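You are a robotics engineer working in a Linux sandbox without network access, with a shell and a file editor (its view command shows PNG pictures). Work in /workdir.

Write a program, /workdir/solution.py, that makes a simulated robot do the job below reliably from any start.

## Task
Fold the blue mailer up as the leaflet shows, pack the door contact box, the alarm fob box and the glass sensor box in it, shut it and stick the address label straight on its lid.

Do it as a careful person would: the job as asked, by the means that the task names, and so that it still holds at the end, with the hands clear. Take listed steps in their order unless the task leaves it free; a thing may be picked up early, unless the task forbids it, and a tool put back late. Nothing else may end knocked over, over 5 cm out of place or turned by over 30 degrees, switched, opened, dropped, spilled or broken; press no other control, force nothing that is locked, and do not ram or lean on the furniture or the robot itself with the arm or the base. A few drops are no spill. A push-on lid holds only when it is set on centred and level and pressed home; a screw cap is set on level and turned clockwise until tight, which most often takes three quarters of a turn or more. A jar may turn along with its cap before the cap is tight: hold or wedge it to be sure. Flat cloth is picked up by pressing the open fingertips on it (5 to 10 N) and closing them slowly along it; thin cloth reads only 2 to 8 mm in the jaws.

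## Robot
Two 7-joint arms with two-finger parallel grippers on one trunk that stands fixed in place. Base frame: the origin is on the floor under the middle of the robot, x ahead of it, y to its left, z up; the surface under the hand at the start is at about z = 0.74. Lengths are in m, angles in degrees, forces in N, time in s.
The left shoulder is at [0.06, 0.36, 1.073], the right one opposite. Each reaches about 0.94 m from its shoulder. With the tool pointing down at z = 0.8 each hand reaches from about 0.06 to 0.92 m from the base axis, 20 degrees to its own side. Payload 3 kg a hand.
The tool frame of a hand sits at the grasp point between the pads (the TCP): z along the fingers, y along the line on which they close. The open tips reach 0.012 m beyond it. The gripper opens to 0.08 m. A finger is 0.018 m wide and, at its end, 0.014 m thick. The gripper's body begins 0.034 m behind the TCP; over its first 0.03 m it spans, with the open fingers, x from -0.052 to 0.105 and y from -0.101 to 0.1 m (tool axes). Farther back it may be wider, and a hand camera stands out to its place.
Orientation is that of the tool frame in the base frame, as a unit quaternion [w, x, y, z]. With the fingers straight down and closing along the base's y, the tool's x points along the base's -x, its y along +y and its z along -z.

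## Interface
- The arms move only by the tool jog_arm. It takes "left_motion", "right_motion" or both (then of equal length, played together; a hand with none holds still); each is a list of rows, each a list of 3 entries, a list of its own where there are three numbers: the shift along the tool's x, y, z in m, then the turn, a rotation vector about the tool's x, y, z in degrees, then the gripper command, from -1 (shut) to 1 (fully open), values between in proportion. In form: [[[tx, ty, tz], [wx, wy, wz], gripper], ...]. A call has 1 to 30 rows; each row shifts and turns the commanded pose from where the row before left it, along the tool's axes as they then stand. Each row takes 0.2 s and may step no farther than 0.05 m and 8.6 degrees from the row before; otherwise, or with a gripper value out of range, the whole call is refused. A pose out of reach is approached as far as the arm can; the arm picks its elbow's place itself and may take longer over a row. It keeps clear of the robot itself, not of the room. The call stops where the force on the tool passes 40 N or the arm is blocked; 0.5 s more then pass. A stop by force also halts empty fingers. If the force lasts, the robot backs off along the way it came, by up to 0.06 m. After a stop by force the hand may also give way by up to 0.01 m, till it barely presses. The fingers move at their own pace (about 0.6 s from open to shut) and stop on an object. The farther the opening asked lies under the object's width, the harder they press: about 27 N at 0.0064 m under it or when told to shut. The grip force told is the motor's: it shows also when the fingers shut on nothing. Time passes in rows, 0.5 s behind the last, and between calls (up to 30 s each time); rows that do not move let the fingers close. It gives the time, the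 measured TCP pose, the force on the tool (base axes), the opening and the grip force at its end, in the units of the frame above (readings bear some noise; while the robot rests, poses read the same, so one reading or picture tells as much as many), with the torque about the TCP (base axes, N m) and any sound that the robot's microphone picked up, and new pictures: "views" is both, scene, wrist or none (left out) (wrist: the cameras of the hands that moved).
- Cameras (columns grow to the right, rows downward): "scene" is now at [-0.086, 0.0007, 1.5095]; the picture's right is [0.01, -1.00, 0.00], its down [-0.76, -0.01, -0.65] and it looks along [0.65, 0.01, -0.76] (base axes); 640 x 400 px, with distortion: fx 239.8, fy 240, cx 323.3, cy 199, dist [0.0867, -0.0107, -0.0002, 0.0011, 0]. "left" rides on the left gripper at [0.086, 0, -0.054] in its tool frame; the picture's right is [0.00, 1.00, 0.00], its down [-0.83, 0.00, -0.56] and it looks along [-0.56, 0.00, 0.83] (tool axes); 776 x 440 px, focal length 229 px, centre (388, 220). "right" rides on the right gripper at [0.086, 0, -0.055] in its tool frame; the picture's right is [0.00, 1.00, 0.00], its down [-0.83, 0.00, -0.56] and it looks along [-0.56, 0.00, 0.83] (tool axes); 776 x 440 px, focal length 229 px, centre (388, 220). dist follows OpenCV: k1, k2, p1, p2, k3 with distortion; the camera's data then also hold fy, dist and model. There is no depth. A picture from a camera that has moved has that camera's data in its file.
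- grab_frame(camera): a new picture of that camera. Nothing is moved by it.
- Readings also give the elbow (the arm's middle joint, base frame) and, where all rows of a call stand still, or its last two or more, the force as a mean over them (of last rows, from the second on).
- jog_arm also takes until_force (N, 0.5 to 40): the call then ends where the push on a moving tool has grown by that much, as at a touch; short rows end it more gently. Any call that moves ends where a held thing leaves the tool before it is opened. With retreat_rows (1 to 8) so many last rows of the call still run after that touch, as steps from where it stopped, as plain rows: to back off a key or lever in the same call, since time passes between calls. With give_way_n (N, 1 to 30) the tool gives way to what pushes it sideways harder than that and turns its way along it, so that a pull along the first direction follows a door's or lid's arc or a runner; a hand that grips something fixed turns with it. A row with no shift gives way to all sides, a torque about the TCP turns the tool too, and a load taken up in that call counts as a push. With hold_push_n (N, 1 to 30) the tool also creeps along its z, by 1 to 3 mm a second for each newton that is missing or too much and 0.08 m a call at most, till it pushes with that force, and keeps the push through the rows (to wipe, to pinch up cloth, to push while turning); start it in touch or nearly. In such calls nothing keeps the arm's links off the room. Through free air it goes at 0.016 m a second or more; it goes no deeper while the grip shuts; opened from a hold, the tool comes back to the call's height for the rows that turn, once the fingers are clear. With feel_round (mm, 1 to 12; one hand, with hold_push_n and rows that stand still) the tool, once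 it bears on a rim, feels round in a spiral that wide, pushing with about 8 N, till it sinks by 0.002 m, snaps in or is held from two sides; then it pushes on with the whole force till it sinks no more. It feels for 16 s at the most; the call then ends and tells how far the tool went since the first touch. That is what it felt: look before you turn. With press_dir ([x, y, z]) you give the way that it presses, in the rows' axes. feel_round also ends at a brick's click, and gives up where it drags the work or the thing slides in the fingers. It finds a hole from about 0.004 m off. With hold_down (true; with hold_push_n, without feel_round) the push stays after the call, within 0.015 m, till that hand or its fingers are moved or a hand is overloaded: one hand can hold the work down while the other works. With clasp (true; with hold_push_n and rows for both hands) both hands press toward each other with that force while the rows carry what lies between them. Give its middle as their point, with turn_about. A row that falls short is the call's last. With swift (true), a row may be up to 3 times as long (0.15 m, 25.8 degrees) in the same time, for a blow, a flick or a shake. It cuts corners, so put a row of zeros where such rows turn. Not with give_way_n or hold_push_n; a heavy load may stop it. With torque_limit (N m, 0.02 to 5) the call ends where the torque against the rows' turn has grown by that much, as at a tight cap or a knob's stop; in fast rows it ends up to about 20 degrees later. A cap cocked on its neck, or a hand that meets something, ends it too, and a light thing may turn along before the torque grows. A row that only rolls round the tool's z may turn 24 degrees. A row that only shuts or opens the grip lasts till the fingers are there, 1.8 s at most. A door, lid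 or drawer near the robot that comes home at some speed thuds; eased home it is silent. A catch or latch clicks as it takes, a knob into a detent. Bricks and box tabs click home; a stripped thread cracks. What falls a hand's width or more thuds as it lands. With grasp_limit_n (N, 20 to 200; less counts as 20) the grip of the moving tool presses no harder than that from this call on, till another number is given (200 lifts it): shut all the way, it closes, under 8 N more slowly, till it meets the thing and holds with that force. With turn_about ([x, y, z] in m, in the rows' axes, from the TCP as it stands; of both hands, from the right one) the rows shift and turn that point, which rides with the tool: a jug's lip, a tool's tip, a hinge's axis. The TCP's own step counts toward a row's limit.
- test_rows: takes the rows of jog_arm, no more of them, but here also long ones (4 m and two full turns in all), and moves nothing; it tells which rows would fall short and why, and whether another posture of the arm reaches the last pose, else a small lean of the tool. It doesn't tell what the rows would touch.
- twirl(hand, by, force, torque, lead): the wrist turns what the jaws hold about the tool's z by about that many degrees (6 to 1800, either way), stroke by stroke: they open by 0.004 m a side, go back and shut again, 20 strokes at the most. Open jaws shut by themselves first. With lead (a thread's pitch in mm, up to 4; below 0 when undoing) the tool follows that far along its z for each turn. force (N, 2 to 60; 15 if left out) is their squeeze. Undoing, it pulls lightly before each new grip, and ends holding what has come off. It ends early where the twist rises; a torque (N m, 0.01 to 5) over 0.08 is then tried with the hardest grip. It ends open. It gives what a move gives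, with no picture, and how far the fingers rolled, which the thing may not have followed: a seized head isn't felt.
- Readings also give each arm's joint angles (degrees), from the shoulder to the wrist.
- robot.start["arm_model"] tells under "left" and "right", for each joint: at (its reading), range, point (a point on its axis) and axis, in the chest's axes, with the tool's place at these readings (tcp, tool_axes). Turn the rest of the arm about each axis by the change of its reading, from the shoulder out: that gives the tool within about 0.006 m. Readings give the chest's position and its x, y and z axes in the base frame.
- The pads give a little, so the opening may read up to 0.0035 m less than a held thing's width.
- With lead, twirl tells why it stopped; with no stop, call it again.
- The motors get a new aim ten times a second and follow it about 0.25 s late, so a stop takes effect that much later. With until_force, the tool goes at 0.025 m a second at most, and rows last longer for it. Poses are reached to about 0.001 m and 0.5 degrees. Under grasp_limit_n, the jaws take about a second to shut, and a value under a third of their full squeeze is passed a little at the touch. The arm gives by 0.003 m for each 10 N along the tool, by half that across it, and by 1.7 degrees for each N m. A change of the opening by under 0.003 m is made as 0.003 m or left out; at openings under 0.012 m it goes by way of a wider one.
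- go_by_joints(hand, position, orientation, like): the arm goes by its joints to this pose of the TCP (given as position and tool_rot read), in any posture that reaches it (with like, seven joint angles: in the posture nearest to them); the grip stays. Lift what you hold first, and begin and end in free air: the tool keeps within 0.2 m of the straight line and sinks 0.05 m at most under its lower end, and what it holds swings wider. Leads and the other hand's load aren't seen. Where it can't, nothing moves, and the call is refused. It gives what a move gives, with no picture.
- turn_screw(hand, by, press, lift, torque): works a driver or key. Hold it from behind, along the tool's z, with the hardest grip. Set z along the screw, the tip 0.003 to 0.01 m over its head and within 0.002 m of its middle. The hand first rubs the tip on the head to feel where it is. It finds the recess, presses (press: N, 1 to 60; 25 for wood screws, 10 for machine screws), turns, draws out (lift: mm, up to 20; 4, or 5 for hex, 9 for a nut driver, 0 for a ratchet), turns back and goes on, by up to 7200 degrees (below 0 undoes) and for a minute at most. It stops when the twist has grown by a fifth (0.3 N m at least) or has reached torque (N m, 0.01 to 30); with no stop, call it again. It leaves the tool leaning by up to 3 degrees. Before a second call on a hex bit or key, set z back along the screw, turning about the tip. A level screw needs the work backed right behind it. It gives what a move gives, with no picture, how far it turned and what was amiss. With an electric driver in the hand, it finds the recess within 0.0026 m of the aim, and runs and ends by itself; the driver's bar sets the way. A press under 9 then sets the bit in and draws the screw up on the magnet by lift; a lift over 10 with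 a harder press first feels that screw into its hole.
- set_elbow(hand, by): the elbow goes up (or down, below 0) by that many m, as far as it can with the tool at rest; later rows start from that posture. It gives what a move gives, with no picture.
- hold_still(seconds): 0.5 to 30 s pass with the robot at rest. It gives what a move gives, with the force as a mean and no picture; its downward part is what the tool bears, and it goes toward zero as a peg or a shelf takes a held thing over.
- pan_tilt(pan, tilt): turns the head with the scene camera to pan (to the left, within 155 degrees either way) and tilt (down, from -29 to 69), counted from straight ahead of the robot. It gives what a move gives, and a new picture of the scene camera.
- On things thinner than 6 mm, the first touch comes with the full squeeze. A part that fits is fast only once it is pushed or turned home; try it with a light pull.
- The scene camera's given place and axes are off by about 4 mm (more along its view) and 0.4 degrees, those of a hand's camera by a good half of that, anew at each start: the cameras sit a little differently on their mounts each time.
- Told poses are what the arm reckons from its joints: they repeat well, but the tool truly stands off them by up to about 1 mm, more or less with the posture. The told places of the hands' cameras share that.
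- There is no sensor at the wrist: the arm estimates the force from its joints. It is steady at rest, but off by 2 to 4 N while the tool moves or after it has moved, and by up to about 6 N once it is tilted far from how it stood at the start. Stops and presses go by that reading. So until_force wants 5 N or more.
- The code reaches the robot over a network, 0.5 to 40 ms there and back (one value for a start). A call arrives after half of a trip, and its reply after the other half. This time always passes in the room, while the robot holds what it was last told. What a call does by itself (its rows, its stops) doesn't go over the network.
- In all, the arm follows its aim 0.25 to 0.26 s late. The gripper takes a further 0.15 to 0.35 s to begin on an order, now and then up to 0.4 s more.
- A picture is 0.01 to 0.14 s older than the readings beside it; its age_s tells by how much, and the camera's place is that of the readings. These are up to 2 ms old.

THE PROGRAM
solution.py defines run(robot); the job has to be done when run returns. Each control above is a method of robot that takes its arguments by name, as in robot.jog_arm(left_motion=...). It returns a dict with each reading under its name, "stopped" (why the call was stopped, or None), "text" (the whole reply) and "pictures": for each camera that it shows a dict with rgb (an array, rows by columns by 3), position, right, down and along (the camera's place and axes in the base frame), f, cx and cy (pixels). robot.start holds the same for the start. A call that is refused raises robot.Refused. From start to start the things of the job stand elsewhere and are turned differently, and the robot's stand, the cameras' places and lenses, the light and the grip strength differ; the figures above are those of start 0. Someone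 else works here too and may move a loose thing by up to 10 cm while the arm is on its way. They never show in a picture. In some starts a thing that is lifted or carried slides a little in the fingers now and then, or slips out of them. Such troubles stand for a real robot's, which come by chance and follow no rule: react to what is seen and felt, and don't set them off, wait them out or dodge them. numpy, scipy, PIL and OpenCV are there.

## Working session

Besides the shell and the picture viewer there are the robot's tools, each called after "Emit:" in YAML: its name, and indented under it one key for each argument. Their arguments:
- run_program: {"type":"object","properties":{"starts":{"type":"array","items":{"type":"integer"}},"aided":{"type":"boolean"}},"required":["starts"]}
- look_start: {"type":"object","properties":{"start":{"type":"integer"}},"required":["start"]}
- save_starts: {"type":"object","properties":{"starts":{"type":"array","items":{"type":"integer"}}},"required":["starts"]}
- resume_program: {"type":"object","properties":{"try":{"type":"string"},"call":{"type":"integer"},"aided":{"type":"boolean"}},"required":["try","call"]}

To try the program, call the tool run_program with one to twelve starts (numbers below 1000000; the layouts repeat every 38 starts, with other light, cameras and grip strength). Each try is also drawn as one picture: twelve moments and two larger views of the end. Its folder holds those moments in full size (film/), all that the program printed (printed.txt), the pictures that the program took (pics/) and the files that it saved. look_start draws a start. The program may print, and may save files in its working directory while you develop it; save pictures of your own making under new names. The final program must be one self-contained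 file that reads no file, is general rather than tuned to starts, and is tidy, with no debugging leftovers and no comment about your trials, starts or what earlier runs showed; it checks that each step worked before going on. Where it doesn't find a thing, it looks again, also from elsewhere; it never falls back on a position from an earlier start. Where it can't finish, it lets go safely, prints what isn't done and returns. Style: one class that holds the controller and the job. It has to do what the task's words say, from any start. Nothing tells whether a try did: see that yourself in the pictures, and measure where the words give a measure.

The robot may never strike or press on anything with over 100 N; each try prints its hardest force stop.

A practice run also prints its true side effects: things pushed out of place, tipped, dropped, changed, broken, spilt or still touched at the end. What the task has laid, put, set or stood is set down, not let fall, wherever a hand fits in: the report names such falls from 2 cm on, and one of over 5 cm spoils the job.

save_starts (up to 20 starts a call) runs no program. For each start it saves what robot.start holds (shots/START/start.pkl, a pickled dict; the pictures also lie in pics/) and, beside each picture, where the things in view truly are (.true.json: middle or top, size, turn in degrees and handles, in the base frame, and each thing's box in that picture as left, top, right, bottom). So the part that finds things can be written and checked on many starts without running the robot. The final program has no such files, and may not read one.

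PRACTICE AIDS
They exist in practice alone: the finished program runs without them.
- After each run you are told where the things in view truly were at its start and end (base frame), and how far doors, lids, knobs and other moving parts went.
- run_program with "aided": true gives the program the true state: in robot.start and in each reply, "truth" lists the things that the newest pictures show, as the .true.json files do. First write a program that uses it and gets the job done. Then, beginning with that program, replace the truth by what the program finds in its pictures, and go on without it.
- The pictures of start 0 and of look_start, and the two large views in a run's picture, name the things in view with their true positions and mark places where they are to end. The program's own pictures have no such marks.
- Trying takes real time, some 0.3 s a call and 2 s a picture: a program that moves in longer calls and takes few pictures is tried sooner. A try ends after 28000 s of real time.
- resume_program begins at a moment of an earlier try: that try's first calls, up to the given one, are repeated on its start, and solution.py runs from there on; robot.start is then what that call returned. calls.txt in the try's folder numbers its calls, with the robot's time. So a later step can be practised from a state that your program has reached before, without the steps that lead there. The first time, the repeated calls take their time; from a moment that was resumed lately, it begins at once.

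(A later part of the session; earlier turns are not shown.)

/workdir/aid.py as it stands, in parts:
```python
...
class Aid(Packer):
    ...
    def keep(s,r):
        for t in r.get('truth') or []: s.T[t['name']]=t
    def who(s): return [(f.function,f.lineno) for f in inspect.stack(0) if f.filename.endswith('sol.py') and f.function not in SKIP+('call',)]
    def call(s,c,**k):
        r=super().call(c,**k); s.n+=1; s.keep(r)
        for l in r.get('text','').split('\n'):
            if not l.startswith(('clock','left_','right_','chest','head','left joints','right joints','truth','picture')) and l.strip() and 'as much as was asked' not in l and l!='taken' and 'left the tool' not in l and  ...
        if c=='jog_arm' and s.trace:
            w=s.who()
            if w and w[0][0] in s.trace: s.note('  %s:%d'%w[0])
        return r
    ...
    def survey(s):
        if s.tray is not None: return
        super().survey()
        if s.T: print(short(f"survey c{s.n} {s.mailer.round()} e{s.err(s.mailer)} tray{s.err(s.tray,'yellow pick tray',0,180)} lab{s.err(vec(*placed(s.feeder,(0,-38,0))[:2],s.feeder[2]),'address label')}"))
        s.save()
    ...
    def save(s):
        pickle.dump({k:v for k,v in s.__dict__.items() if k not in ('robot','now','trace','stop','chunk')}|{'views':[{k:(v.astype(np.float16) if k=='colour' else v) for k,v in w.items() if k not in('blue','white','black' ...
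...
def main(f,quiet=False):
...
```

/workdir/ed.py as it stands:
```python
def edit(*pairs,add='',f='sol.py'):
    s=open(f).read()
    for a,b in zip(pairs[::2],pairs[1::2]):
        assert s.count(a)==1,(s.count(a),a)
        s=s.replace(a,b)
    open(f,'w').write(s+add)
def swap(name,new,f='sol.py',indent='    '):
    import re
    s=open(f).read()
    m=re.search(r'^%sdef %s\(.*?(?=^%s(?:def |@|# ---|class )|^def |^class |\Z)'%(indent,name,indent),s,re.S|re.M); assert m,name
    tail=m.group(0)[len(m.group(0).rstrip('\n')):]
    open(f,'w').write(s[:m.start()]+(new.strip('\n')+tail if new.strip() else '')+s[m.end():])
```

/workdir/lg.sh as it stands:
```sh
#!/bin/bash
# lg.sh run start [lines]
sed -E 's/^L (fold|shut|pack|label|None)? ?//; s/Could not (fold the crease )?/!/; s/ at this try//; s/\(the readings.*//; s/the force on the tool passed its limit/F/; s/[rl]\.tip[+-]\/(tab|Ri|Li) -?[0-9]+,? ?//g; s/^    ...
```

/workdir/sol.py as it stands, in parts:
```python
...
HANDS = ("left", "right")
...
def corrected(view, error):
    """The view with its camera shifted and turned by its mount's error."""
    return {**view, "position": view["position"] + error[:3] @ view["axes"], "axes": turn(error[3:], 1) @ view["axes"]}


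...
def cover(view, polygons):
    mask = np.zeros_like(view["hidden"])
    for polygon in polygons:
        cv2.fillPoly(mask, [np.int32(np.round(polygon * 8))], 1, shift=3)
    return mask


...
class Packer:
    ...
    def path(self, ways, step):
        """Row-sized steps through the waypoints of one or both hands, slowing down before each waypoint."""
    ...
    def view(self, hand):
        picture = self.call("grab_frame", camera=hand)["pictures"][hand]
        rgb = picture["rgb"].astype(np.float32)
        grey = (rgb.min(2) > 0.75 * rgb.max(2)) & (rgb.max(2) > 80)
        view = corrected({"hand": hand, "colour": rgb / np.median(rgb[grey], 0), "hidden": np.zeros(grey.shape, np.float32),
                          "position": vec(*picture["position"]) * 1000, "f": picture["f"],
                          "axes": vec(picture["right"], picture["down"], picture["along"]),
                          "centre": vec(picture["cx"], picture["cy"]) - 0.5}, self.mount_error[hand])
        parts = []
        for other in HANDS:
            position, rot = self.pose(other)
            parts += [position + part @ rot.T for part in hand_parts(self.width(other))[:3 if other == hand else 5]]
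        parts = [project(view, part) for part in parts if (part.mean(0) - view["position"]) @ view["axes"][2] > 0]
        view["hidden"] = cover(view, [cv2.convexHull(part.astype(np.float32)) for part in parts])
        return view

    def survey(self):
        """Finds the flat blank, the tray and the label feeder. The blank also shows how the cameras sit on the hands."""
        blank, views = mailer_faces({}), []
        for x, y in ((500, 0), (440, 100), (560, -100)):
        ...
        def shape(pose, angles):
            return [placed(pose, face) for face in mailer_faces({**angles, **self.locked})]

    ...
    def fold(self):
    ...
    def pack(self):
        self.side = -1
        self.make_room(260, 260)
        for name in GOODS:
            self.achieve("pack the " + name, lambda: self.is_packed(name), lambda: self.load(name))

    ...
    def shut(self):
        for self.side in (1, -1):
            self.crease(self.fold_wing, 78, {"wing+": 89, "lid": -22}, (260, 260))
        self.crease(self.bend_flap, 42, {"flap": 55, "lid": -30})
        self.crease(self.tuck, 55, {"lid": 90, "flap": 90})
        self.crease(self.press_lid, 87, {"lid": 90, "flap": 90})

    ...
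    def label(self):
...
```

```bash
cd /workdir; ls runs/069_start64/film | head -20 | tr '\n' ' '; python - <<'E'
from PIL import Image
import glob,arm,numpy as np
np.set_printoptions(precision=0,suppress=True)
a=Image.open(sorted(glob.glob('runs/069_start50/pics/*left.png'))[1]).resize((582,330)); b=Image.open(sorted(glob.glob('runs/069_start50/pics/*right.png'))[1]).resize((582,330))
o=Image.new('RGB',(1164,330)); o.paste(a,(0,0)); o.paste(b,(582,0)); o.save('m0.png')
for q in ([-58,40,72,151,50,35,-159],[-55,47,64,136,32,43,-145]):
    p,R,P,A=arm.fk('left',np.array(q,float)); print(p*1000-(0,0,740),R[:,2].round(2).tolist(),R[:,0].round(2).tolist(),(P[3:]*1000-(0,0,740)).round().tolist())
E
```

```text
00_0s.png 01_22s.png 02_34s.png 03_54s.png 04_75s.png 05_90s.png 06_111s.png 07_131s.png 08_165s.png 09_200s.png 10_225s.png 11_259s.png [385. 102. 128.] [-0.29, -0.85, -0.43] [0.4, 0.3, -0.87] [[245.0, 507.0, 559.0], [384.0, 268.0, 281.0], [384.0, 268.0, 281.0], [414.0, 188.0, 171.0]]
[480. 132. 128.] [-0.3, -0.85, -0.42] [0.37, 0.31, -0.88] [[267.0, 527.0, 522.0], [472.0, 308.0, 268.0], [472.0, 308.0, 268.0], [510.0, 217.0, 171.0]]
```

View /workdir/m0.png

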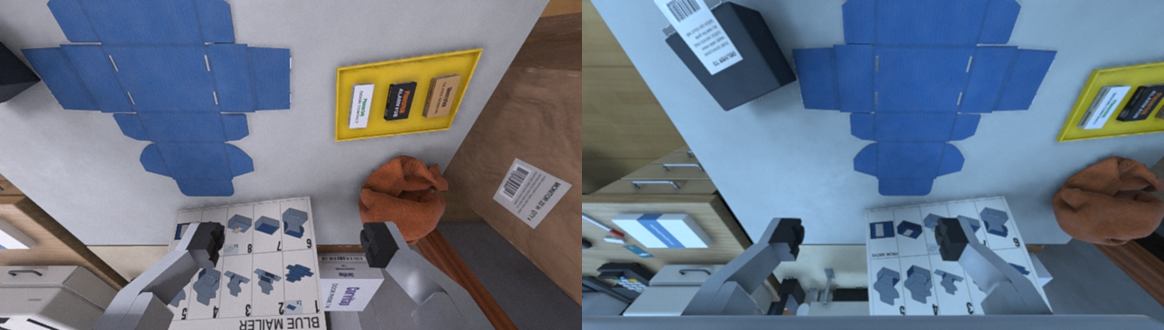

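```bash
cd /workdir; python - <<'E'
from ed import *
edit('''        grey = (rgb.min(2) > 0.75 * rgb.max(2)) & (rgb.max(2) > 80)
        view = corrected({"hand": hand, "colour": rgb / np.median(rgb[grey], 0), "hidden": np.zeros(grey.shape, np.float32),
''','''        view = corrected({"hand": hand, "hidden": np.zeros(rgb.shape[:2], np.float32),
''','''        view["hidden"] = cover(view, [cv2.convexHull(part.astype(np.float32)) for part in parts])
''','''        view["hidden"] = cover(view, [cv2.convexHull(part.astype(np.float32)) for part in parts])
        # The grey body of the hand along the picture's lower edge shows the colour cast, the table the brightness.
        balanced = rgb / (np.median(rgb[-25:, 200:-200], (0, 1)) + 1)
        grey = (balanced.min(2) > 0.75 * balanced.max(2)) & (rgb.max(2) > 70) & (view["hidden"] == 0)
        view["colour"] = rgb / np.median(rgb[grey] if grey.any() else rgb[:, 0], 0)
''')
edit('''        r=super().call(c,**k); s.n+=1; s.keep(r)
''','''        q0={h:s.now[h+'_joint angles'] for h in HANDS}
        r=super().call(c,**k); s.n+=1; s.keep(r)
        if c!='grab_frame':
            with open('joints.pkl','ab') as f: pickle.dump((s.n,s.who()[:1],c,k,q0,{h:s.now[h+'_joint angles'] for h in HANDS},r['stopped'],{h:s.now[h+'_contact_force'] for h in HANDS}),f)
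''',f='aid.py')
E
cat > t10.py <<'E'
import glob,numpy as np
from PIL import Image
for d in sorted(glob.glob('runs/069*')):
    for h in ('left','right'):
        R=[]
        for f in sorted(glob.glob(f'{d}/pics/*{h}.png')):
            rgb=np.array(Image.open(f).convert('RGB')).astype(np.float32); c=np.median(rgb[-25:,200:-200],(0,1))+1; b=rgb[:280]/c
            g=(b.min(2)>.75*b.max(2))&(rgb[:280].max(2)>70); t=np.median(rgb[:280][g],0); k=t/c
            R.append([*t,k[0]/k[1],k[2]/k[1],g.mean()])
        R=np.array(R); print(d[-2:],h[0],R[:,:3].min(0),R[:,:3].max(0),R[:,3:].min(0).round(2),R[:,3:5].max(0).round(2))
E
python t10.py; cat > solution.py <<'E'
import sys; sys.path.insert(0,'/workdir')
from aid import *
def job(b):
    b.trace=('raise_back','take_wing'); b.chunk=5; b.stop=lambda s:'lid' in s.angles
    b.survey(); b.fold(); b.pack(); b.shut(); b.label()
run=main(job,True)
E
sed -i "s/        if c=='jog_arm' and s.trace:/        if c=='jog_arm' and s.trace:\n            if s.chunk and s.who() and s.who()[0][0]=='raise_back': s.call('grab_frame',camera='scene')/" aid.py
```

```text
39 l [170. 163. 163.] [190. 184. 185.] [0.95 1.01 0.35] [0.96 1.04]
39 r [145. 140. 141.] [180. 175. 176.] [0.93 1.   0.37] [0.95 1.04]
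44 l [156. 155. 156.] [188. 188. 191.] [0.92 1.   0.29] [0.98 1.12]
44 r [155. 162. 165.] [191. 199. 203.] [0.94 1.   0.33] [0.97 1.03]
50 l [144. 144. 154.] [161. 162. 172.] [0.97 0.94 0.44] [0.99 1.03]
50 r [125. 160. 191.] [132. 168. 201.] [0.99 0.94 0.49] [1.01 0.96]
58 l [145. 138. 138.] [167. 159. 160.] [0.94 1.   0.35] [0.96 1.04]
58 r [145. 144. 146.] [165. 165. 169.] [0.96 0.99 0.38] [0.97 1.01]
63 l [153. 154. 157.] [187. 188. 192.] [0.91 1.   0.36] [0.95 1.18]
63 r [121. 116. 116.] [163. 158. 158.] [0.93 0.98 0.36] [0.98 1.05]
64 l [157. 157. 159.] [178. 178. 180.] [0.95 0.99 0.34] [0.97 1.04]
64 r [136. 130. 128.] [159. 152. 150.] [0.95 0.94 0.36] [1. 1.]
71 l [139. 145. 157.] [174. 180. 195.] [0.93 0.97 0.34] [0.98 1.05]
71 r [111. 116. 127.] [133. 140. 153.] [0.97 0.95 0.33] [0.99 1.01]
75 l [138. 143. 152.] [168. 174. 185.] [0.94 1.   0.38] [0.99 1.05]
75 r [133. 138. 144.] [153. 159. 165.] [0.94 0.97 0.39] [0.99 1.01]
```

Emit:
run_program:
  starts: [58,71,50]
  aided: true

```text
start 58: the program ran to its end; ended at 110 s after 43 calls; force stops 1, the hardest at 64 N; side effects: none; picture: runs/070_start58/film.png
truly, at the start (base frame, m): blue mailer middle [0.535, 0.03, 0.741], turned -110.0 degrees; door contact box middle [0.527, 0.359, 0.753], turned 14.0 degrees; blue mailer inside top [0.539, 0.029, 0.743], turned -110.0 degrees; alarm fob box middle [0.504, 0.434, 0.752], turned 17.0 degrees; glass sensor box middle [0.481, 0.508, 0.753], turned 20.0 degrees; address label middle [0.562, -0.26, 0.815], turned -107.0 degrees; yellow pick tray middle [0.504, 0.434, 0.746], turned 17.0 degrees; blue mailer left front ear middle [0.487, 0.171, 0.741], turned to -0.0 degrees (shut 90.0, open 0.0); blue mailer right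 front ear middle [0.408, -0.048, 0.741], turned to -0.0 degrees (shut 90.0, open 0.0); blue mailer left inner wall middle [0.605, 0.224, 0.741], turned to 0.0 degrees (shut 90.0, open 0.0); blue mailer right outer wall middle [0.492, -0.091, 0.741], turned to -0.0 degrees (shut 90.0, open 0.0); blue mailer left wall top middle [0.592, 0.188, 0.741], turned to 0.0 degrees (shut 90.0, open 0.0); blue mailer right wall top middle [0.479, -0.128, 0.741], turned to 0.0 degrees (shut 90.0, open 0.0); blue mailer right inner wall middle [0.466, -0.164, 0.741], turned to 0.0 degrees (shut 90.0, open 0.0); blue mailer front wall middle [0.447, 0.062, 0.741], turned to 0.0 degrees (shut 90.0, open 0.0); blue mailer left outer wall middle [0.579, 0.152, 0.741], turned to -0.0 degrees (shut 90.0, open 0.0)
truly, at the end (base frame, m): blue mailer middle [0.441, -0.048, 0.742], turned -90.0 degrees; door contact box middle [0.527, 0.359, 0.753], turned 14.0 degrees; blue mailer inside top [0.445, -0.048, 0.743], turned -90.0 degrees; alarm fob box middle [0.504, 0.434, 0.752], turned 17.0 degrees; glass sensor box middle [0.481, 0.508, 0.753], turned 20.0 degrees; address label middle [0.562, -0.26, 0.815], turned -107.0 degrees; blue mailer right front ear middle [0.37, -0.164, 0.774], turned to -12.3 degrees (shut 90.0, open 0.0); blue mailer left front ear middle [0.369, 0.067, 0.774], turned to -11.9 degrees (shut 90.0, open 0.0); blue mailer left wall top middle [0.44, 0.12, 0.742], turned to 0.7 degrees (shut 90.0, open 0.0); blue mailer right wall top middle [0.442, -0.216, 0.742], turned to 0.2 degrees (shut 90.0, open 0.0); blue mailer left outer wall middle [0.44, 0.081, 0.742], turned to 0.3 degrees (shut 90.0, open 0.0); blue mailer right outer wall middle [0.442,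 -0.177, 0.742], turned to 0.3 degrees (shut 90.0, open 0.0); blue mailer left inner wall middle [0.44, 0.158, 0.743], turned to 0.8 degrees (shut 90.0, open 0.0); blue mailer right inner wall middle [0.442, -0.254, 0.743], turned to 0.4 degrees (shut 90.0, open 0.0); blue mailer front wall middle [0.375, -0.049, 0.776], turned to 78.1 degrees (shut 90.0, open 0.0); blue mailer left back ear middle [0.534, 0.069, 0.742], turned to 1.3 degrees (shut 90.0, open 0.0)
truly, parts that move: blue mailer left front ear turns from 90 (shut) to 0 (open) degrees: -0 at the start, -28.2 to -0 on the way, -11.9 at the end; blue mailer right front ear turns from 90 (shut) to 0 (open) degrees: -0 at the start, -28.2 to -0 on the way, -12.3 at the end; blue mailer left inner wall turns from 90 (shut) to 0 (open) degrees: 0 at the start, 0 to 0.8 on the way, 0.8 at the end; blue mailer right outer wall turns from 90 (shut) to 0 (open) degrees: -0 at the start, -0 to 0.3 on the way, 0.3 at the end; blue mailer left wall top turns from 90 (shut) to 0 (open) degrees: 0 at the start, 0 to 0.7 on the way, 0.7 at the end; blue mailer right wall top turns from 90 (shut) to 0 (open) degrees: 0 at the start, 0 to 0.2 on the way, 0.2 at the end; blue mailer right inner wall turns from 90 (shut) to 0 (open) degrees: 0 at the start, 0 to 0.4 on the way, 0.4 at the end; blue mailer front wall turns from 90 (shut) to 0 (open) degrees: 0 at the start, 0 to 147.4 on the way, 78.1 at the end

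start 71: the program ran to its end; ended at 218 s after 114 calls; force stops 0; side effects: none; picture: runs/070_start71/film.png
truly, at the start (base frame, m): blue mailer middle [0.545, 0.042, 0.741], turned -57.0 degrees; door contact box middle [0.686, 0.409, 0.753], turned 75.0 degrees; blue mailer inside top [0.548, 0.044, 0.743], turned -57.0 degrees; alarm fob box middle [0.61, 0.425, 0.752], turned 78.0 degrees; glass sensor box middle [0.534, 0.441, 0.753], turned 81.0 degrees; address label middle [0.618, -0.263, 0.815], turned -104.0 degrees; blue mailer right outer wall middle [0.615, -0.067, 0.741], turned to -0.0 degrees (shut 90.0, open 0.0); blue mailer right wall top middle [0.636, -0.099, 0.741], turned to 0.0 degrees (shut 90.0, open 0.0); blue mailer right front ear middle [0.53, -0.107, 0.741], turned to -0.0 degrees (shut 90.0, open 0.0); blue mailer right back ear middle [0.686, -0.006, 0.741], turned to 0.0 degrees (shut 90.0, open 0.0); blue mailer right inner wall middle [0.657, -0.131, 0.741], turned to 0.0 degrees (shut 90.0, open 0.0); blue mailer front wall middle [0.465, -0.01, 0.741], turned to 0.0 degrees (shut 90.0, open 0.0); blue mailer back wall middle [0.624, 0.093, 0.741], turned to -0.0 degrees (shut 90.0, open 0.0); blue mailer right lid wing middle [0.761, 0.052, 0.741], turned to 0.0 degrees (shut 90.0, open 0.0); label feeder middle [0.655, -0.272, 0.777], turned -104.0 degrees; blue mailer lid middle [0.702, 0.143, 0.741], turned to -0.0 degrees (shut 90.0, open 0.0)
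truly, at the end (base frame, m): blue mailer middle [0.47, 0.0, 0.741], turned -88.0 degrees; door contact box middle [0.686, 0.409, 0.753], turned 75.0 degrees; blue mailer inside top [0.474, 0.0, 0.743], turned -88.0 degrees; alarm fob box middle [0.61, 0.425, 0.752], turned 78.0 degrees; glass sensor box middle [0.534, 0.441, 0.753], turned 81.0 degrees; address label middle [0.618, -0.263, 0.815], turned -104.0 degrees; blue mailer left lid wing middle [0.567, 0.111, 0.862], turned to -4.0 degrees (shut 90.0, open 0.0); blue mailer right lid wing middle [0.572, -0.105, 0.863], turned to 0.2 degrees (shut 90.0, open 0.0); blue mailer tuck flap middle [0.607, 0.004, 0.944], turned to 0.1 degrees (shut 90.0, open 0.0); blue mailer lid middle [0.569, 0.003, 0.863], turned to -12.5 degrees (shut 90.0, open 0.0); blue mailer left back ear middle [0.534, 0.118, 0.775], turned to -2.8 degrees (shut 90.0, open 0.0); blue mailer right back ear middle [0.541, -0.114, 0.775], turned to -1.1 degrees (shut 90.0, open 0.0); blue mailer right front ear middle [0.406, -0.118, 0.775], turned to -9.6 degrees (shut 90.0, open 0.0); blue mailer left front ear middle [0.399, 0.114, 0.775], turned to -9.7 degrees (shut 90.0, open 0.0); blue mailer right wall top middle [0.476, -0.168, 0.742], turned to 0.1 degrees (shut 90.0, open 0.0); blue mailer right outer wall middle [0.474, -0.129, 0.742], turned to 0.0 degrees (shut 90.0, open 0.0)
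truly, parts that move: blue mailer right outer wall turns from 90 (shut) to 0 (open) degrees: -0 at the start, -0.4 to 6 on the way, 0 at the end; blue mailer right wall top turns from 90 (shut) to 0 (open) degrees: 0 at the start, -0.2 to 1.9 on the way, 0.1 at the end; blue mailer right front ear turns from 90 (shut) to 0 (open) degrees: -0 at the start, -25 to -0 on the way, -9.6 at the end; blue mailer right back ear turns from 90 (shut) to 0 (open) degrees: 0 at the start, -15.3 to 4 on the way, -1.1 at the end; blue mailer right inner wall turns from 90 (shut) to 0 (open) degrees: 0 at the start, 0 to 1 on the way, 0.1 at the end; blue mailer front wall turns from 90 (shut) to 0 (open) degrees: 0 at the start, 0 to 145.7 on the way, 82.9 at the end; blue mailer back wall turns from 90 (shut) to 0 (open) degrees: -0 at the start, -0 to 77.5 on the way, 77.5 at the end; blue mailer right lid wing turns from 90 (shut) to 0 (open) degrees: 0 at the start, 0 to 0.2 on the way, 0.2 at the end

start 50: the program ran to its end; ended at 195 s after 94 calls; force stops 1, the hardest at 41 N; side effects: none; picture: runs/070_start50/film.png
truly, at the start (base frame, m): blue mailer middle [0.468, -0.073, 0.741], turned -90.0 degrees; door contact box middle [0.514, 0.309, 0.753], turned 4.0 degrees; blue mailer inside top [0.472, -0.073, 0.743], turned -90.0 degrees; alarm fob box middle [0.505, 0.387, 0.752], turned 7.0 degrees; glass sensor box middle [0.496, 0.464, 0.753], turned 10.0 degrees; address label middle [0.395, -0.405, 0.815], turned -70.0 degrees; blue mailer right lid wing middle [0.655, -0.182, 0.741], turned to 0.0 degrees (shut 90.0, open 0.0); blue mailer right back ear middle [0.561, -0.19, 0.741], turned to 0.0 degrees (shut 90.0,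 open 0.0); blue mailer lid middle [0.656, -0.074, 0.741], turned to -0.0 degrees (shut 90.0, open 0.0); blue mailer back wall middle [0.563, -0.074, 0.741], turned to -0.0 degrees (shut 90.0, open 0.0); blue mailer left inner wall middle [0.469, 0.133, 0.741], turned to 0.0 degrees (shut 90.0, open 0.0); blue mailer tuck flap middle [0.745, -0.074, 0.741], turned to -0.0 degrees (shut 90.0, open 0.0); blue mailer left wall top middle [0.469, 0.094, 0.741], turned to 0.0 degrees (shut 90.0, open 0.0); yellow pick tray middle [0.505, 0.387, 0.746], turned 7.0 degrees; blue mailer right outer wall middle [0.468, -0.202, 0.741], turned to -0.0 degrees (shut 90.0, open 0.0); blue mailer right wall top middle [0.468, -0.241, 0.741], turned to 0.0 degrees (shut 90.0, open 0.0)
truly, at the end (base frame, m): blue mailer middle [0.443, -0.044, 0.742], turned -89.0 degrees; door contact box middle [0.514, 0.309, 0.753], turned 4.0 degrees; blue mailer inside top [0.447, -0.044, 0.743], turned -89.0 degrees; alarm fob box middle [0.505, 0.387, 0.752], turned 7.0 degrees; glass sensor box middle [0.496, 0.464, 0.753], turned 10.0 degrees; address label middle [0.395, -0.405, 0.815], turned -70.0 degrees; blue mailer left lid wing middle [0.548, 0.068, 0.86], turned to 3.7 degrees (shut 90.0, open 0.0); blue mailer right lid wing middle [0.555, -0.149, 0.859], turned to 0.1 degrees (shut 90.0, open 0.0); blue mailer tuck flap middle [0.599, -0.04, 0.935], turned to 0.1 degrees (shut 90.0, open 0.0); blue mailer lid middle [0.552, -0.041, 0.859], turned to -14.2 degrees (shut 90.0, open 0.0); blue mailer left back ear middle [0.512, 0.074, 0.773], turned to -5.8 degrees (shut 90.0, open 0.0); blue mailer right front ear middle [0.377, -0.161, 0.775], turned to -14.4 degrees (shut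 90.0, open 0.0); blue mailer right back ear middle [0.517, -0.158, 0.773], turned to -5.8 degrees (shut 90.0, open 0.0); blue mailer left front ear middle [0.371, 0.07, 0.775], turned to -14.4 degrees (shut 90.0, open 0.0); blue mailer left wall top middle [0.439, 0.124, 0.742], turned to -0.0 degrees (shut 90.0, open 0.0); blue mailer right wall top middle [0.447, -0.211, 0.742], turned to 0.2 degrees (shut 90.0, open 0.0)
truly, parts that move: blue mailer right lid wing turns from 90 (shut) to 0 (open) degrees: 0 at the start, 0 to 0.1 on the way, 0.1 at the end; blue mailer right back ear turns from 90 (shut) to 0 (open) degrees: 0 at the start, -20.8 to 1.3 on the way, -5.8 at the end; blue mailer lid turns from 90 (shut) to 0 (open) degrees: -0 at the start, -35 to 12.4 on the way, -14.2 at the end; blue mailer back wall turns from 90 (shut) to 0 (open) degrees: -0 at the start, -0 to 73 on the way, 73 at the end; blue mailer left inner wall turns from 90 (shut) to 0 (open) degrees: 0 at the start, 0 to 0 on the way, -0 at the end; blue mailer tuck flap turns from 90 (shut) to 0 (open) degrees: -0 at the start, -0 to 0.1 on the way, 0.1 at the end; blue mailer left wall top turns from 90 (shut) to 0 (open) degrees: 0 at the start, 0 to 0 on the way, -0 at the end; blue mailer right outer wall turns from 90 (shut) to 0 (open) degrees: -0 at the start, -2.4 to 2 on the way, -0 at the end
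```

```bash
cd /workdir; for s in 58 71; do ./lg.sh 070 $s | grep -A40 -m1 'raise_back' | sed 's/^[a-z_]*:[0-9]* c//; s/ r\[[^]]*\]/ r/' | cut -c1-130; done
```

```text
63 [Ro2 B6 L6 Lw53] M[-0.3 0.7 -0.8] l[104.7 197.7 64.7] f[0 1 -1] w3 r f[-3 -5 20] w51
65 [Ro6 Rt2 Rb4 L11 Lw41] M[-1.3 -0.3 0.2] l[107 182.2 91.1] f[1 1 -1] w2 r f[-3 -5 22] w51
67 [B17 L15 Lw35] M[-0.2 2.7 -0.8] l[109.6 162.3 113] f[-1 5 1] w2 r f[-2 -4 21] w51
69 [Rb2 B33 L13 Lw28] M[-0.2 3.7 -1.8] l[113.3 140.2 129.5] f[-3 5 2] w2 r f[-3 -5 22] w51
71 [Ro4 Rb-0 B49 L10 Lw22] M[0.8 3.7 -1.8] l[116.8 114.9 141.5] f[-2 5 -1] w2
73 [Ro2 Lw14] M[0.8 3.7 -1.8] l[119.7 89.4 148.9] f[3 5 3] w2 r f[-1 -5 22] w51
75 [Rb-2 L8 Lw6] M[0.8 3.7 -1.8] l[121.4 63.4 151.7] f[2 2 5] w2
77 [L0 Lw0] M[0.8 3.7 -1.8] l[121.9 45.9 151] f[4 3 4] w2
79 [Rb-4 L-6 Lw-5] M[0.8 3.7 -1.8] l[122.9 32.9 146.7] f[9 5 6] w2
81 [Rt-0 L-15 Lw-12] M[0.8 3.7 -1.8] l[123.4 20 140.5] f[9 3 11] w2
83 [Lw-19] M[0.8 3.7 -1.8] l[122.5 8.4 130.5] f[11 2 8] w2 r f[-2 -4 20] w51
85 [Lb-4 Lw-26] M[-0.1 4.7 -1.8] l[121.9 0.5 119.8] f[13 1 12] w2 r f[-4 -4 21] w51
87 [Ro0 Rb-11 Lb-11] M[-1.1 5.8 -1.8] l[122.2 -13.2 111.9] f[15 2 14] w2 r f[-6 -3 22] w51
90 [Ro2 Rb-3 Lb-3] M[-1.1 5.8 -1.8] l[119.5 9.6 125.7] f[9 0 5] w2 r f[-5 -4 22] w51
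92 [L-26] M[-1.1 5.8 -1.8] l[119 33.7 136.2] f[4 1 2] w2 r f[-5 -3 18] w51
94 [L-19] M[-1.1 5.8 -1.8] l[118.2 59.6 141.6] f[4 1 3] w2 r f[-5 -4 22] w51
96 [L-14 Lw-17] M[-1.1 4.8 -1.8] l[120.3 80.6 143.9] f[3 -1 1] w2 r f[-5 -4 22] w51
98 [Rb-1 L-9 Lw-10] M[-1.1 4.8 -1.8] l[121.2 93.1 142.8] f[5 -1 3] w2
100 [Ro-0 B78 L-12 Lw-4] M[-1.1 4.8 -1.8] l[121.4 93.2 143.3] f[0 0 2] w40
102 [] M[-1.1 4.8 -1.8] l[121.4 93.2 143.3] f[0 0 2] w40
104 [] M[-1.1 4.8 -1.8] l[121.4 93.2 143.3] f[0 0 2] w40
106 [] M[-1.1 4.8 -1.8] l[185.5 109.9 162.6] f[-1 0 2] w40
c114 0.95 e[-0.4 1.9 -0.3] B76/78 L-10/-12 Rb4/-1 Rw4/0 Lb-3/-3 Lw-3/-4
```

```bash
cd /workdir; ls; wc -l sol.py aid.py ed.py arm.py; cat solution.py
```

```text
__pycache__
aid.py
arm.py
crop.py
dev.py
ed.py
geo.py
lay.py
lg.sh
lib.py
m0.png
m1.png
meas.py
model.py
mont.py
off.py
ortho.py
pics
runs
shots
sol.py
sol_old.py
solution.py
stages.py
start0
state
summ.py
t1.py
t10.py
t2.py
t3.py
t4.py
t5.py
t6.py
t7.py
t8.py
t9.py
 1130 sol.py
  108 aid.py
   12 ed.py
   28 arm.py
 1278 total
import sys; sys.path.insert(0,'/workdir')
from aid import *
def job(b):
    b.trace=('raise_back','take_wing'); b.chunk=5; b.stop=lambda s:'lid' in s.angles
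    b.survey(); b.fold(); b.pack(); b.shut(); b.label()
run=main(job,True)
```

```bash
cd /workdir; sed -n 1,420p sol.py
```

```text
"""Folds a roll-end mailer, packs three boxes into it, shuts it and labels it.

Lengths are in mm, angles in degrees. Moves are written in the frame of the thing that is worked on:
the origin on the table under its middle, X to the right, Y away from the robot, Z up. The steps on
the mailer can be mirrored: the "near" hand is the one on the +X side, the "far" hand the other one.
A pose is (x, y, yaw) in the base frame; at a yaw of SQUARE a thing faces the robot.
"""
import itertools
import re

import cv2
import numpy as np
from scipy.spatial.transform import Rotation

HANDS = ("left", "right")
TABLE = 740.0
SQUARE = -90.0
POSTURE = [20, -10, 0, 135, 15, 50, -85]
TRIES = 4
TCP, TIP = (0, 0, 0), (0, 0, 12)

# name: (width, length, height, tint, X in the mailer), in the order of packing
GOODS = {"door contact box": (36, 85, 18, "white", 49),
         "alarm fob box": (44, 70, 17, "black", -45),
         "glass sensor box": (42, 75, 18, "brown", 4)}
TRAY, TRAY_FLOOR = (150, 250, 12), 4
LABEL, LABEL_HEIGHT = (60, 90), 75
FEEDER, FEEDER_Y = (120, 118), 38
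LID_HEIGHT = 71.5


# ---------------------------------------------------------------------- geometry

def vec(*values):
    return np.array(values, float)


def turn(axis, angle):
    return cv2.Rodrigues(vec(*axis) * np.radians(angle))[0]


def rx(angle):
    return turn((1, 0, 0), angle)


def ry(angle):
    return turn((0, 1, 0), angle)


def rz(angle):
    return turn((0, 0, 1), angle)


def cos(angle):
    return np.cos(np.radians(angle))


def sin(angle):
    return np.sin(np.radians(angle))


def sweep(start, end, step):
    """The values after start up to end, at most step apart."""
    return np.linspace(start, end, int(np.ceil(abs(end - start) / step)) + 1)[1:]


def placed(pose, points):
    """Points of a thing's frame in the base frame."""
    return np.asarray(points, float) @ rz(pose[2]).T + (pose[0], pose[1], TABLE)


def local(pose, points):
    return (np.asarray(points, float) - (pose[0], pose[1], TABLE)) @ rz(pose[2])


def rectangle(width, length, z=0.0, y=0.0):
    return vec((1, -1, 0), (1, 1, 0), (-1, 1, 0), (-1, -1, 0)) * (width / 2, length / 2, 0) + (0, y, z)


def cuboid(width, length, bottom, top):
    low, high = rectangle(width, length, bottom), rectangle(width, length, top)
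    return [high] + [vec(low[i - 1], low[i], high[i], high[i - 1]) for i in range(4)]


def distance_to(points, pose, size):
    """How far the nearest point lies outside a rectangle on the table; below 0 inside it."""
    beyond = np.abs(local(pose, points)[..., :2]) - vec(*size[:2]) / 2
    return (np.linalg.norm(np.maximum(beyond, 0), axis=-1) + np.minimum(beyond.max(-1), 0)).min(-1)


# Fingers down. ACROSS closes along X with the camera in front; ALONG closes along Y with the camera
# at +X, ALONG_FAR with the camera at -X.
ACROSS = vec((0, -1, 0), (-1, 0, 0), (0, 0, -1))
ALONG, ALONG_FAR = rz(90) @ ACROSS, rz(-90) @ ACROSS


def mirrored(outline):
    return [(-x, y) for x, y in outline[::-1]]


def blank_panels():
    """name: (parent, point on the crease, axis of the crease, outline), all on the flat blank."""
    def whole(half):
        return half + mirrored(half)

    panels = {
        "base": (None, None, None, whole([(93.2, -59), (93.2, 59)])),
        "front": ("base", (0, -59), (-1, 0), whole([(4, -119), (9, -123), (11, -129), (90, -129), (90, -59)])),
        "back": ("base", (0, 59), (1, 0), whole([(90, 59), (90, 130)])),
        "lid": ("back", (0, 130), (1, 0), whole([(82.5, 130), (82.5, 244.6)])),
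        "flap": ("lid", (0, 244.6), (1, 0), whole([(77.5, 244.6), (77.5, 292), (75, 301), (68, 308), (58, 310.5)])),
    }
    ear = [(90, 62), (141, 62.5), (145, 66), (145, 112), (120, 126), (90, 128)]
    wing = [(82, 134), (95, 136), (108, 142), (120, 151), (132, 164), (144.5, 182), (144.5, 217), (82, 239)]
    for side, sign in (("+", 1), ("-", -1)):
        for name, parent, x, outline in (
                ("outer", "base", 93.2, [(93.2, -60), (164.3, -60), (164.3, 60), (93.2, 60)]),
                ("top", "outer" + side, 164.3, [(164.3, -56), (171.1, -56), (171.1, 56), (164.3, 56)]),
                ("inner", "top" + side, 171.1, [(171.1, -56), (241, -53), (241, 53), (171.1, 56)]),
                ("front ear", "front", 89.9, [(x, -y) for x, y in ear[::-1]]),
                ("back ear", "back", 89.9, ear),
                ("wing", "lid", 82, wing)):
            panels[name + side] = (parent, (sign * x, 0), (0, -sign), outline if sign > 0 else mirrored(outline))
    return panels


PANELS = blank_panels()
CREASES = list(PANELS)[1:]


def folded(angles, name):
    """Rotation and shift that carry a point of a panel from the flat blank to the folded mailer."""
    parent, point, axis, _ = PANELS[name]
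    if parent is None:
        return np.eye(3), np.zeros(3)
    rot, shift = folded(angles, parent)
    hinge, pivot = turn((*axis, 0), angles.get(name, 0)), vec(*point, 1.5)
    return rot @ hinge, rot @ (pivot - hinge @ pivot) + shift


def on_panel(angles, name, x, y, z=0):
    """Where a point of the flat blank goes; z = 0 is the outside of the card, z = 3 its inside."""
    rot, shift = folded(angles, name)
    return rot @ vec(x, y, z) + shift


def mailer_faces(angles):
    faces = []
    for name, (_, _, _, outline) in PANELS.items():
        rot, shift = folded(angles, name)
        outside = vec(*outline) @ rot.T[:2] + shift
        faces += [outside + 3 * rot[:, 2], outside[::-1]]
    return faces


# ---------------------------------------------------------------------- pictures
# A shape is a list of faces, each counter-clockwise as seen from outside. A view is a dict with the
# camera's data, the picture (1 is the grey of the table) and the mask of what the robot hides in it.

def ramp(value, low, high):
    return np.clip((value - low) / (high - low), 0, 1)


def tinted(view, tint):
    """How much each pixel looks like a tint, from 0 to 1; print on it is filled in."""
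    if tint not in view:
        r, g, b = np.moveaxis(view["colour"], 2, 0)
        warmth = (g - b) / (g + 0.1)
        if tint == "blue":
            like = ramp((b - r) / (b + r + 0.1), 0.08, 0.3)
        elif tint == "yellow":
            like = ramp(warmth, 0.45, 0.6)
        elif tint == "white":
            like = ramp(np.minimum(r, b), *view.get("white from", (0.6, 1.0)))
        elif tint == "black":
            like = ramp(view["colour"].max(2), 0.65, 0.4) * ramp(b - r, 0.14, 0.07)
        else:
            like = ramp(warmth, 0.08, 0.18) * ramp(warmth, 0.55, 0.38) * ramp(r, 0.4, 0.55)
            like = cv2.morphologyEx(like, cv2.MORPH_OPEN, np.ones((3, 3)))
        size = 1 if tint == "blue" else 7
        view[tint] = cv2.morphologyEx(like, cv2.MORPH_CLOSE, np.ones((size, size))).astype(np.float32)
    return view[tint]


def project(view, points):
    seen = (points - view["position"]) @ view["axes"].T
    return seen[..., :2] / np.maximum(seen[..., 2:], 15) * view["f"] + view["centre"]


def corrected(view, error):
    """The view with its camera shifted and turned by its mount's error."""
    return {**view, "position": view["position"] + error[:3] @ view["axes"], "axes": turn(error[3:], 1) @ view["axes"]}


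def sample(image, pixels, outside=0):
    return cv2.remap(image, pixels.astype(np.float32), None, cv2.INTER_LINEAR, borderValue=outside)


def cover(view, polygons):
    mask = np.zeros_like(view["hidden"])
    for polygon in polygons:
        cv2.fillPoly(mask, [np.int32(np.round(polygon * 8))], 1, shift=3)
    return mask


def silhouette(view, faces):
    """Points on the outline of a shape in a view, as weights of its corners, and the outward normals there."""
    polygons = [project(view, face) for face in faces]
    corners = np.concatenate(polygons)
    unit, weights, normals, first = np.eye(len(corners)), [], [], 0
    for polygon in polygons:
        if cv2.contourArea(polygon.astype(np.float32), True) < 0:
            for i, (dx, dy) in enumerate(np.roll(polygon, -1, 0) - polygon):
                count = min(int(np.hypot(dx, dy) / 5), 40)
                shares = (np.arange(count)[:, None] + 0.5) / max(count, 1)
                weights.append((1 - shares) * unit[first + i] + shares * unit[first + (i + 1) % len(polygon)])
                normals += [vec(-dy, dx) / np.hypot(dx, dy)] * count
        first += len(polygon)
    if not normals:
        return unit[:0], np.zeros((0, 2))
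    weights, normals = np.concatenate(weights), np.array(normals)
    across = project(view, weights @ np.concatenate(faces))[:, None] + normals[:, None] * vec(-3, 2, 5)[:, None]
    inside, *outside = sample(cover(view, polygons), across).T
    keep = (inside > 0.5) & (sum(outside) < 0.1) & (sample(view["hidden"], across, 1).max(1) < 0.1)
    return weights[keep], normals[keep]


def edges(image, pixels, normals, reach):
    """Where the tint ends along each normal, and whether it clearly does."""
    steps = np.arange(-reach - 3, reach + 4.0)
    profile = sample(image, pixels[:, None] + normals[:, None] * steps[:, None])
    drop = np.stack([profile[:, i:i + 3].mean(1) - profile[:, i + 4:i + 7].mean(1) for i in range(2 * reach + 1)], 1)
    best = np.argmax(drop - 0.2 * np.abs(steps[3:-3]) / reach, 1)
    window = np.take_along_axis(profile, best[:, None] + np.arange(7), 1)
    fall = np.maximum(-np.diff(window), 0) + 1e-6
    offset = steps[3 + best] + fall @ np.arange(-2.5, 3) / fall.sum(1)
    return pixels + normals * offset[:, None], drop[np.arange(len(best)), best] > 0.45


def fit(views, tint, shape, guess, spread, camera=lambda view, values: view):
    """Fits the outline of shape(values) to the pictures. Gives the values and the share of the outline found."""
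    values, weight = vec(*guess), 1 / np.square(vec(*spread, 0.5))
    for reach in (12, 8, 6, 4, 3, 3):
        faces, matches, tried = shape(values), [], 0
        for view in views:
            weights, normals = silhouette(camera(view, values), faces)
            tried += len(normals)
            if len(normals):
                pixels = project(camera(view, values), weights @ np.concatenate(faces))
                targets, clear = edges(tinted(view, tint), pixels, normals, reach)
                matches.append((view, weights[clear], normals[clear], targets[clear]))
        if tried < 15:
            return values, 0.0

        def misses(trial):
            corners = np.concatenate(shape(trial))
            return np.concatenate([np.sum((project(camera(view, trial), weights @ corners) - targets) * normals, 1)
                                   for view, weights, normals, targets in matches])

        miss = misses(values)
        slopes = [(misses(values + change) - miss) / 0.05 for change in 0.05 * np.eye(len(values))]
        slopes = np.stack(slopes + [np.ones_like(miss)], 1)  # the last one is the blur that widens every outline
        step = np.zeros(len(weight))
        for _ in range(6):
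            trusted = slopes.T * 0.5 / (1 + np.square((miss + slopes @ step) / (reach / 4)))
            step = np.linalg.solve(trusted @ slopes + np.diag(weight), weight * vec(*(guess - values), 0) - trusted @ miss)
        values += step[:-1]
    return values, np.sum(np.abs(miss + slopes @ step) < 1.5) / tried


def search(views, tint, faces, guess, reach, turns, cell):
    """The pose within reach and turns of a guess at which the tint lies inside a shape's outline and not outside it."""
    count, yaws = int(reach / cell), np.arange(-turns, turns + 1, 5.0)
    score = np.zeros((len(yaws), 2 * count + 1, 2 * count + 1), np.float32)
    for view in views:
        wide = {**view, "f": view["f"] * 0.7, "hidden": np.zeros_like(view["hidden"])}
        shape = [placed(guess, face) for face in faces]
        weights, normals = silhouette(wide, shape)
        points = weights @ np.concatenate(shape)
        low = np.flatnonzero(points[:, 2] < TABLE + 110)
        if len(low) == 0:
            continue
        low = low[::len(low) // 120 + 1]
        points, normals = points[low], normals[low]
        slope = np.stack([project(wide, points + axis) - project(wide, points) for axis in np.eye(3)[:2]], 1)
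        outward = np.einsum("nij,nj->ni", slope, normals)
        outward *= 2 * cell / np.linalg.norm(outward, axis=1, keepdims=True)
        middles, heights = points[:, :2] - guess[:2], np.round(points[:, 2] / cell) * cell
        border = int(np.linalg.norm(middles, axis=1).max() / cell) + 4
        line = np.arange(-count - border, count + border + 1) * cell
        x, y = np.meshgrid(guess[0] + line, guess[1] + line, indexing="ij")
        evidence = (2 * tinted(view, tint) - 1) * (1 - view["hidden"])
        layers = {z: sample(evidence, project(view, np.stack([x, y, np.full_like(x, z)], -1))) for z in set(heights)}
        for total, yaw in zip(score, yaws):
            for sign in (1, -1):
                cells = np.round((middles - sign * outward) @ rz(yaw)[:2, :2].T / cell).astype(int) + border
                for (i, j), z in zip(cells, heights):
                    total += sign * layers[z][i:i + 2 * count + 1, j:j + 2 * count + 1]
    k, i, j = np.unravel_index(np.argmax(score), score.shape)
    return guess + vec((i - count) * cell, (j - count) * cell, yaws[k])


def locate(views, tint, faces, guess, reach, turns, cell):
    """The pose of a rigid thing, or None if the pictures do not show it."""
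    rough = search(views, tint, faces, guess, reach, turns, cell)
    pose, found = fit(views, tint, lambda values: [placed(values, face) for face in faces], rough, (20, 20, 10))
    return pose if found > 0.55 else None


def overlap(views, faces):
    """How many more blue pixels than others a shape covers."""
    return sum(np.vdot(cover(view, [project(view, face) for face in faces]),
                       (2 * tinted(view, "blue") - 1) * (1 - view["hidden"])) for view in views)


def hand_parts(gap):
    """The corners of the fingers and the body of a hand, then of its camera and wrist, in the tool frame."""
    finger = [(-1, 13), (15, 13), (28, -36), (-1, -36)]
    blocks = [((-56, 30), (-103, 103), (-100, -33)), ((30, 120), (-25, 25), (-100, -45)), ((-55, 55), (-55, 55), (-300, -100))]
    return ([vec(*[(x, sign * (gap / 2 + y), z) for x in (-11, 11) for y, z in finger]) for sign in (1, -1)]
            + [vec(*itertools.product(*block)) for block in blocks])


class Trouble(Exception):
    """A step did not work."""


class Packer:
    def __init__(self, robot):
        self.robot = robot
        self.now = dict(robot.start)
        self.aim = {hand: self.pose(hand) for hand in HANDS}
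        self.gap = {hand: self.now[hand + "_width"] * 1000 for hand in HANDS}
        self.mount_error = {hand: np.zeros(6) for hand in HANDS}
        self.clicks = 0
        self.side = 1
        self.frame = self.mailer = vec(500, 0, SQUARE)
        self.angles, self.locked = {}, {}
        self.pinning, self.way_out = None, []
        self.holding, self.taken_at = None, None
        self.tray = self.feeder = self.free_span = None
        self.views = []

    # ------------------------------------------------------------------ controller

    def call(self, control, **arguments):
        try:
            reply = getattr(self.robot, control)(**arguments)
        except self.robot.Refused as refusal:
            self.aim = {hand: self.pose(hand) for hand in HANDS}
            raise Trouble(str(refusal)) from refusal
        self.now.update(reply)
        self.clicks += sum(line.count("click") for line in reply["text"].splitlines() if line.startswith("heard"))
        return reply

    def pose(self, hand):
        w, x, y, z = self.now[hand + "_tool_rot"]
        return vec(*self.now[hand + "_position"]) * 1000, Rotation.from_quat([x, y, z, w]).as_matrix()

    @property
    def near(self):
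        return "right" if self.side > 0 else "left"

    @property
    def far(self):
        return "left" if self.side > 0 else "right"

    @property
    def free_hands(self):
        return [hand for hand in HANDS if hand not in (self.holding, self.pinning and self.pinning[0])]

    @property
    def axes(self):
        return rz(self.frame[2]) * (self.side, 1, 1)

    def at(self, point, rot, gap=None, part=TIP):
        """The waypoint that puts a part of the hand (tool frame) on a point."""
        rot = self.axes @ rot
        return placed(self.frame, vec(*point) * (self.side, 1, 1)) - rot @ vec(*part), rot * (1, self.side, 1), gap

    def by(self, hand, *shift, gap=None):
        return self.aim[hand][0] + self.axes @ vec(*shift), self.aim[hand][1], gap

    def where(self, hand, part=TIP):
        position, rot = self.pose(hand)
        return local(self.frame, position + rot @ (vec(*part) * (1, self.side, 1))) * (self.side, 1, 1)

    def force(self, hand):
        return self.axes.T @ vec(*self.now[hand + "_contact_force"])

    def width(self, hand):
        return self.now[hand + "_width"] * 1000

    def path(self, ways, step):
        """Row-sized steps through the waypoints of one or both hands, slowing down before each waypoint."""
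        last = {hand: (*self.aim[hand], self.gap[hand]) for hand in ways}
        steps, heading = {hand: [] for hand in ways}, []
        for index in range(max(map(len, ways.values()))):
            legs, fast, slow = {}, 1.0, 1.0
            for hand, way in ways.items():
                (p0, r0, g0), (p1, r1, g1) = last[hand], way[min(index, len(way) - 1)]
                twist = Rotation.from_matrix(r0.T @ r1).as_rotvec(degrees=True)
                last[hand] = (p1, r1, g0 if g1 is None else g1)
                legs[hand] = (p0, r0, g0, twist)
                length, angle = np.linalg.norm(p1 - p0), np.linalg.norm(twist)
                fast, slow = max(fast, length / step, angle / 8), max(slow, length / 5, angle / 4)
            rest = [0.0]
            while rest[-1] < 1 - 1e-6:
                rest.append(rest[-1] + min(1 / fast, max(1 / slow, 0.7 * rest[-1])))
            heading += [index] * (len(rest) - 1)
            for hand, (p0, r0, g0, twist) in legs.items():
                p1, _, g1 = last[hand]
                for share in 1 - vec(*rest[-2::-1]) / rest[-1]:
                    steps[hand].append((p0 + (p1 - p0) * share, r0 @ turn(twist, share), g0 + (g1 - g0) * share))
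        return steps, heading

    def rows(self, hand, steps):
        """The rows of jog_arm for these steps; the hand's aim becomes the last of them."""
        rows = []
        for position, rot, gap in steps:
```

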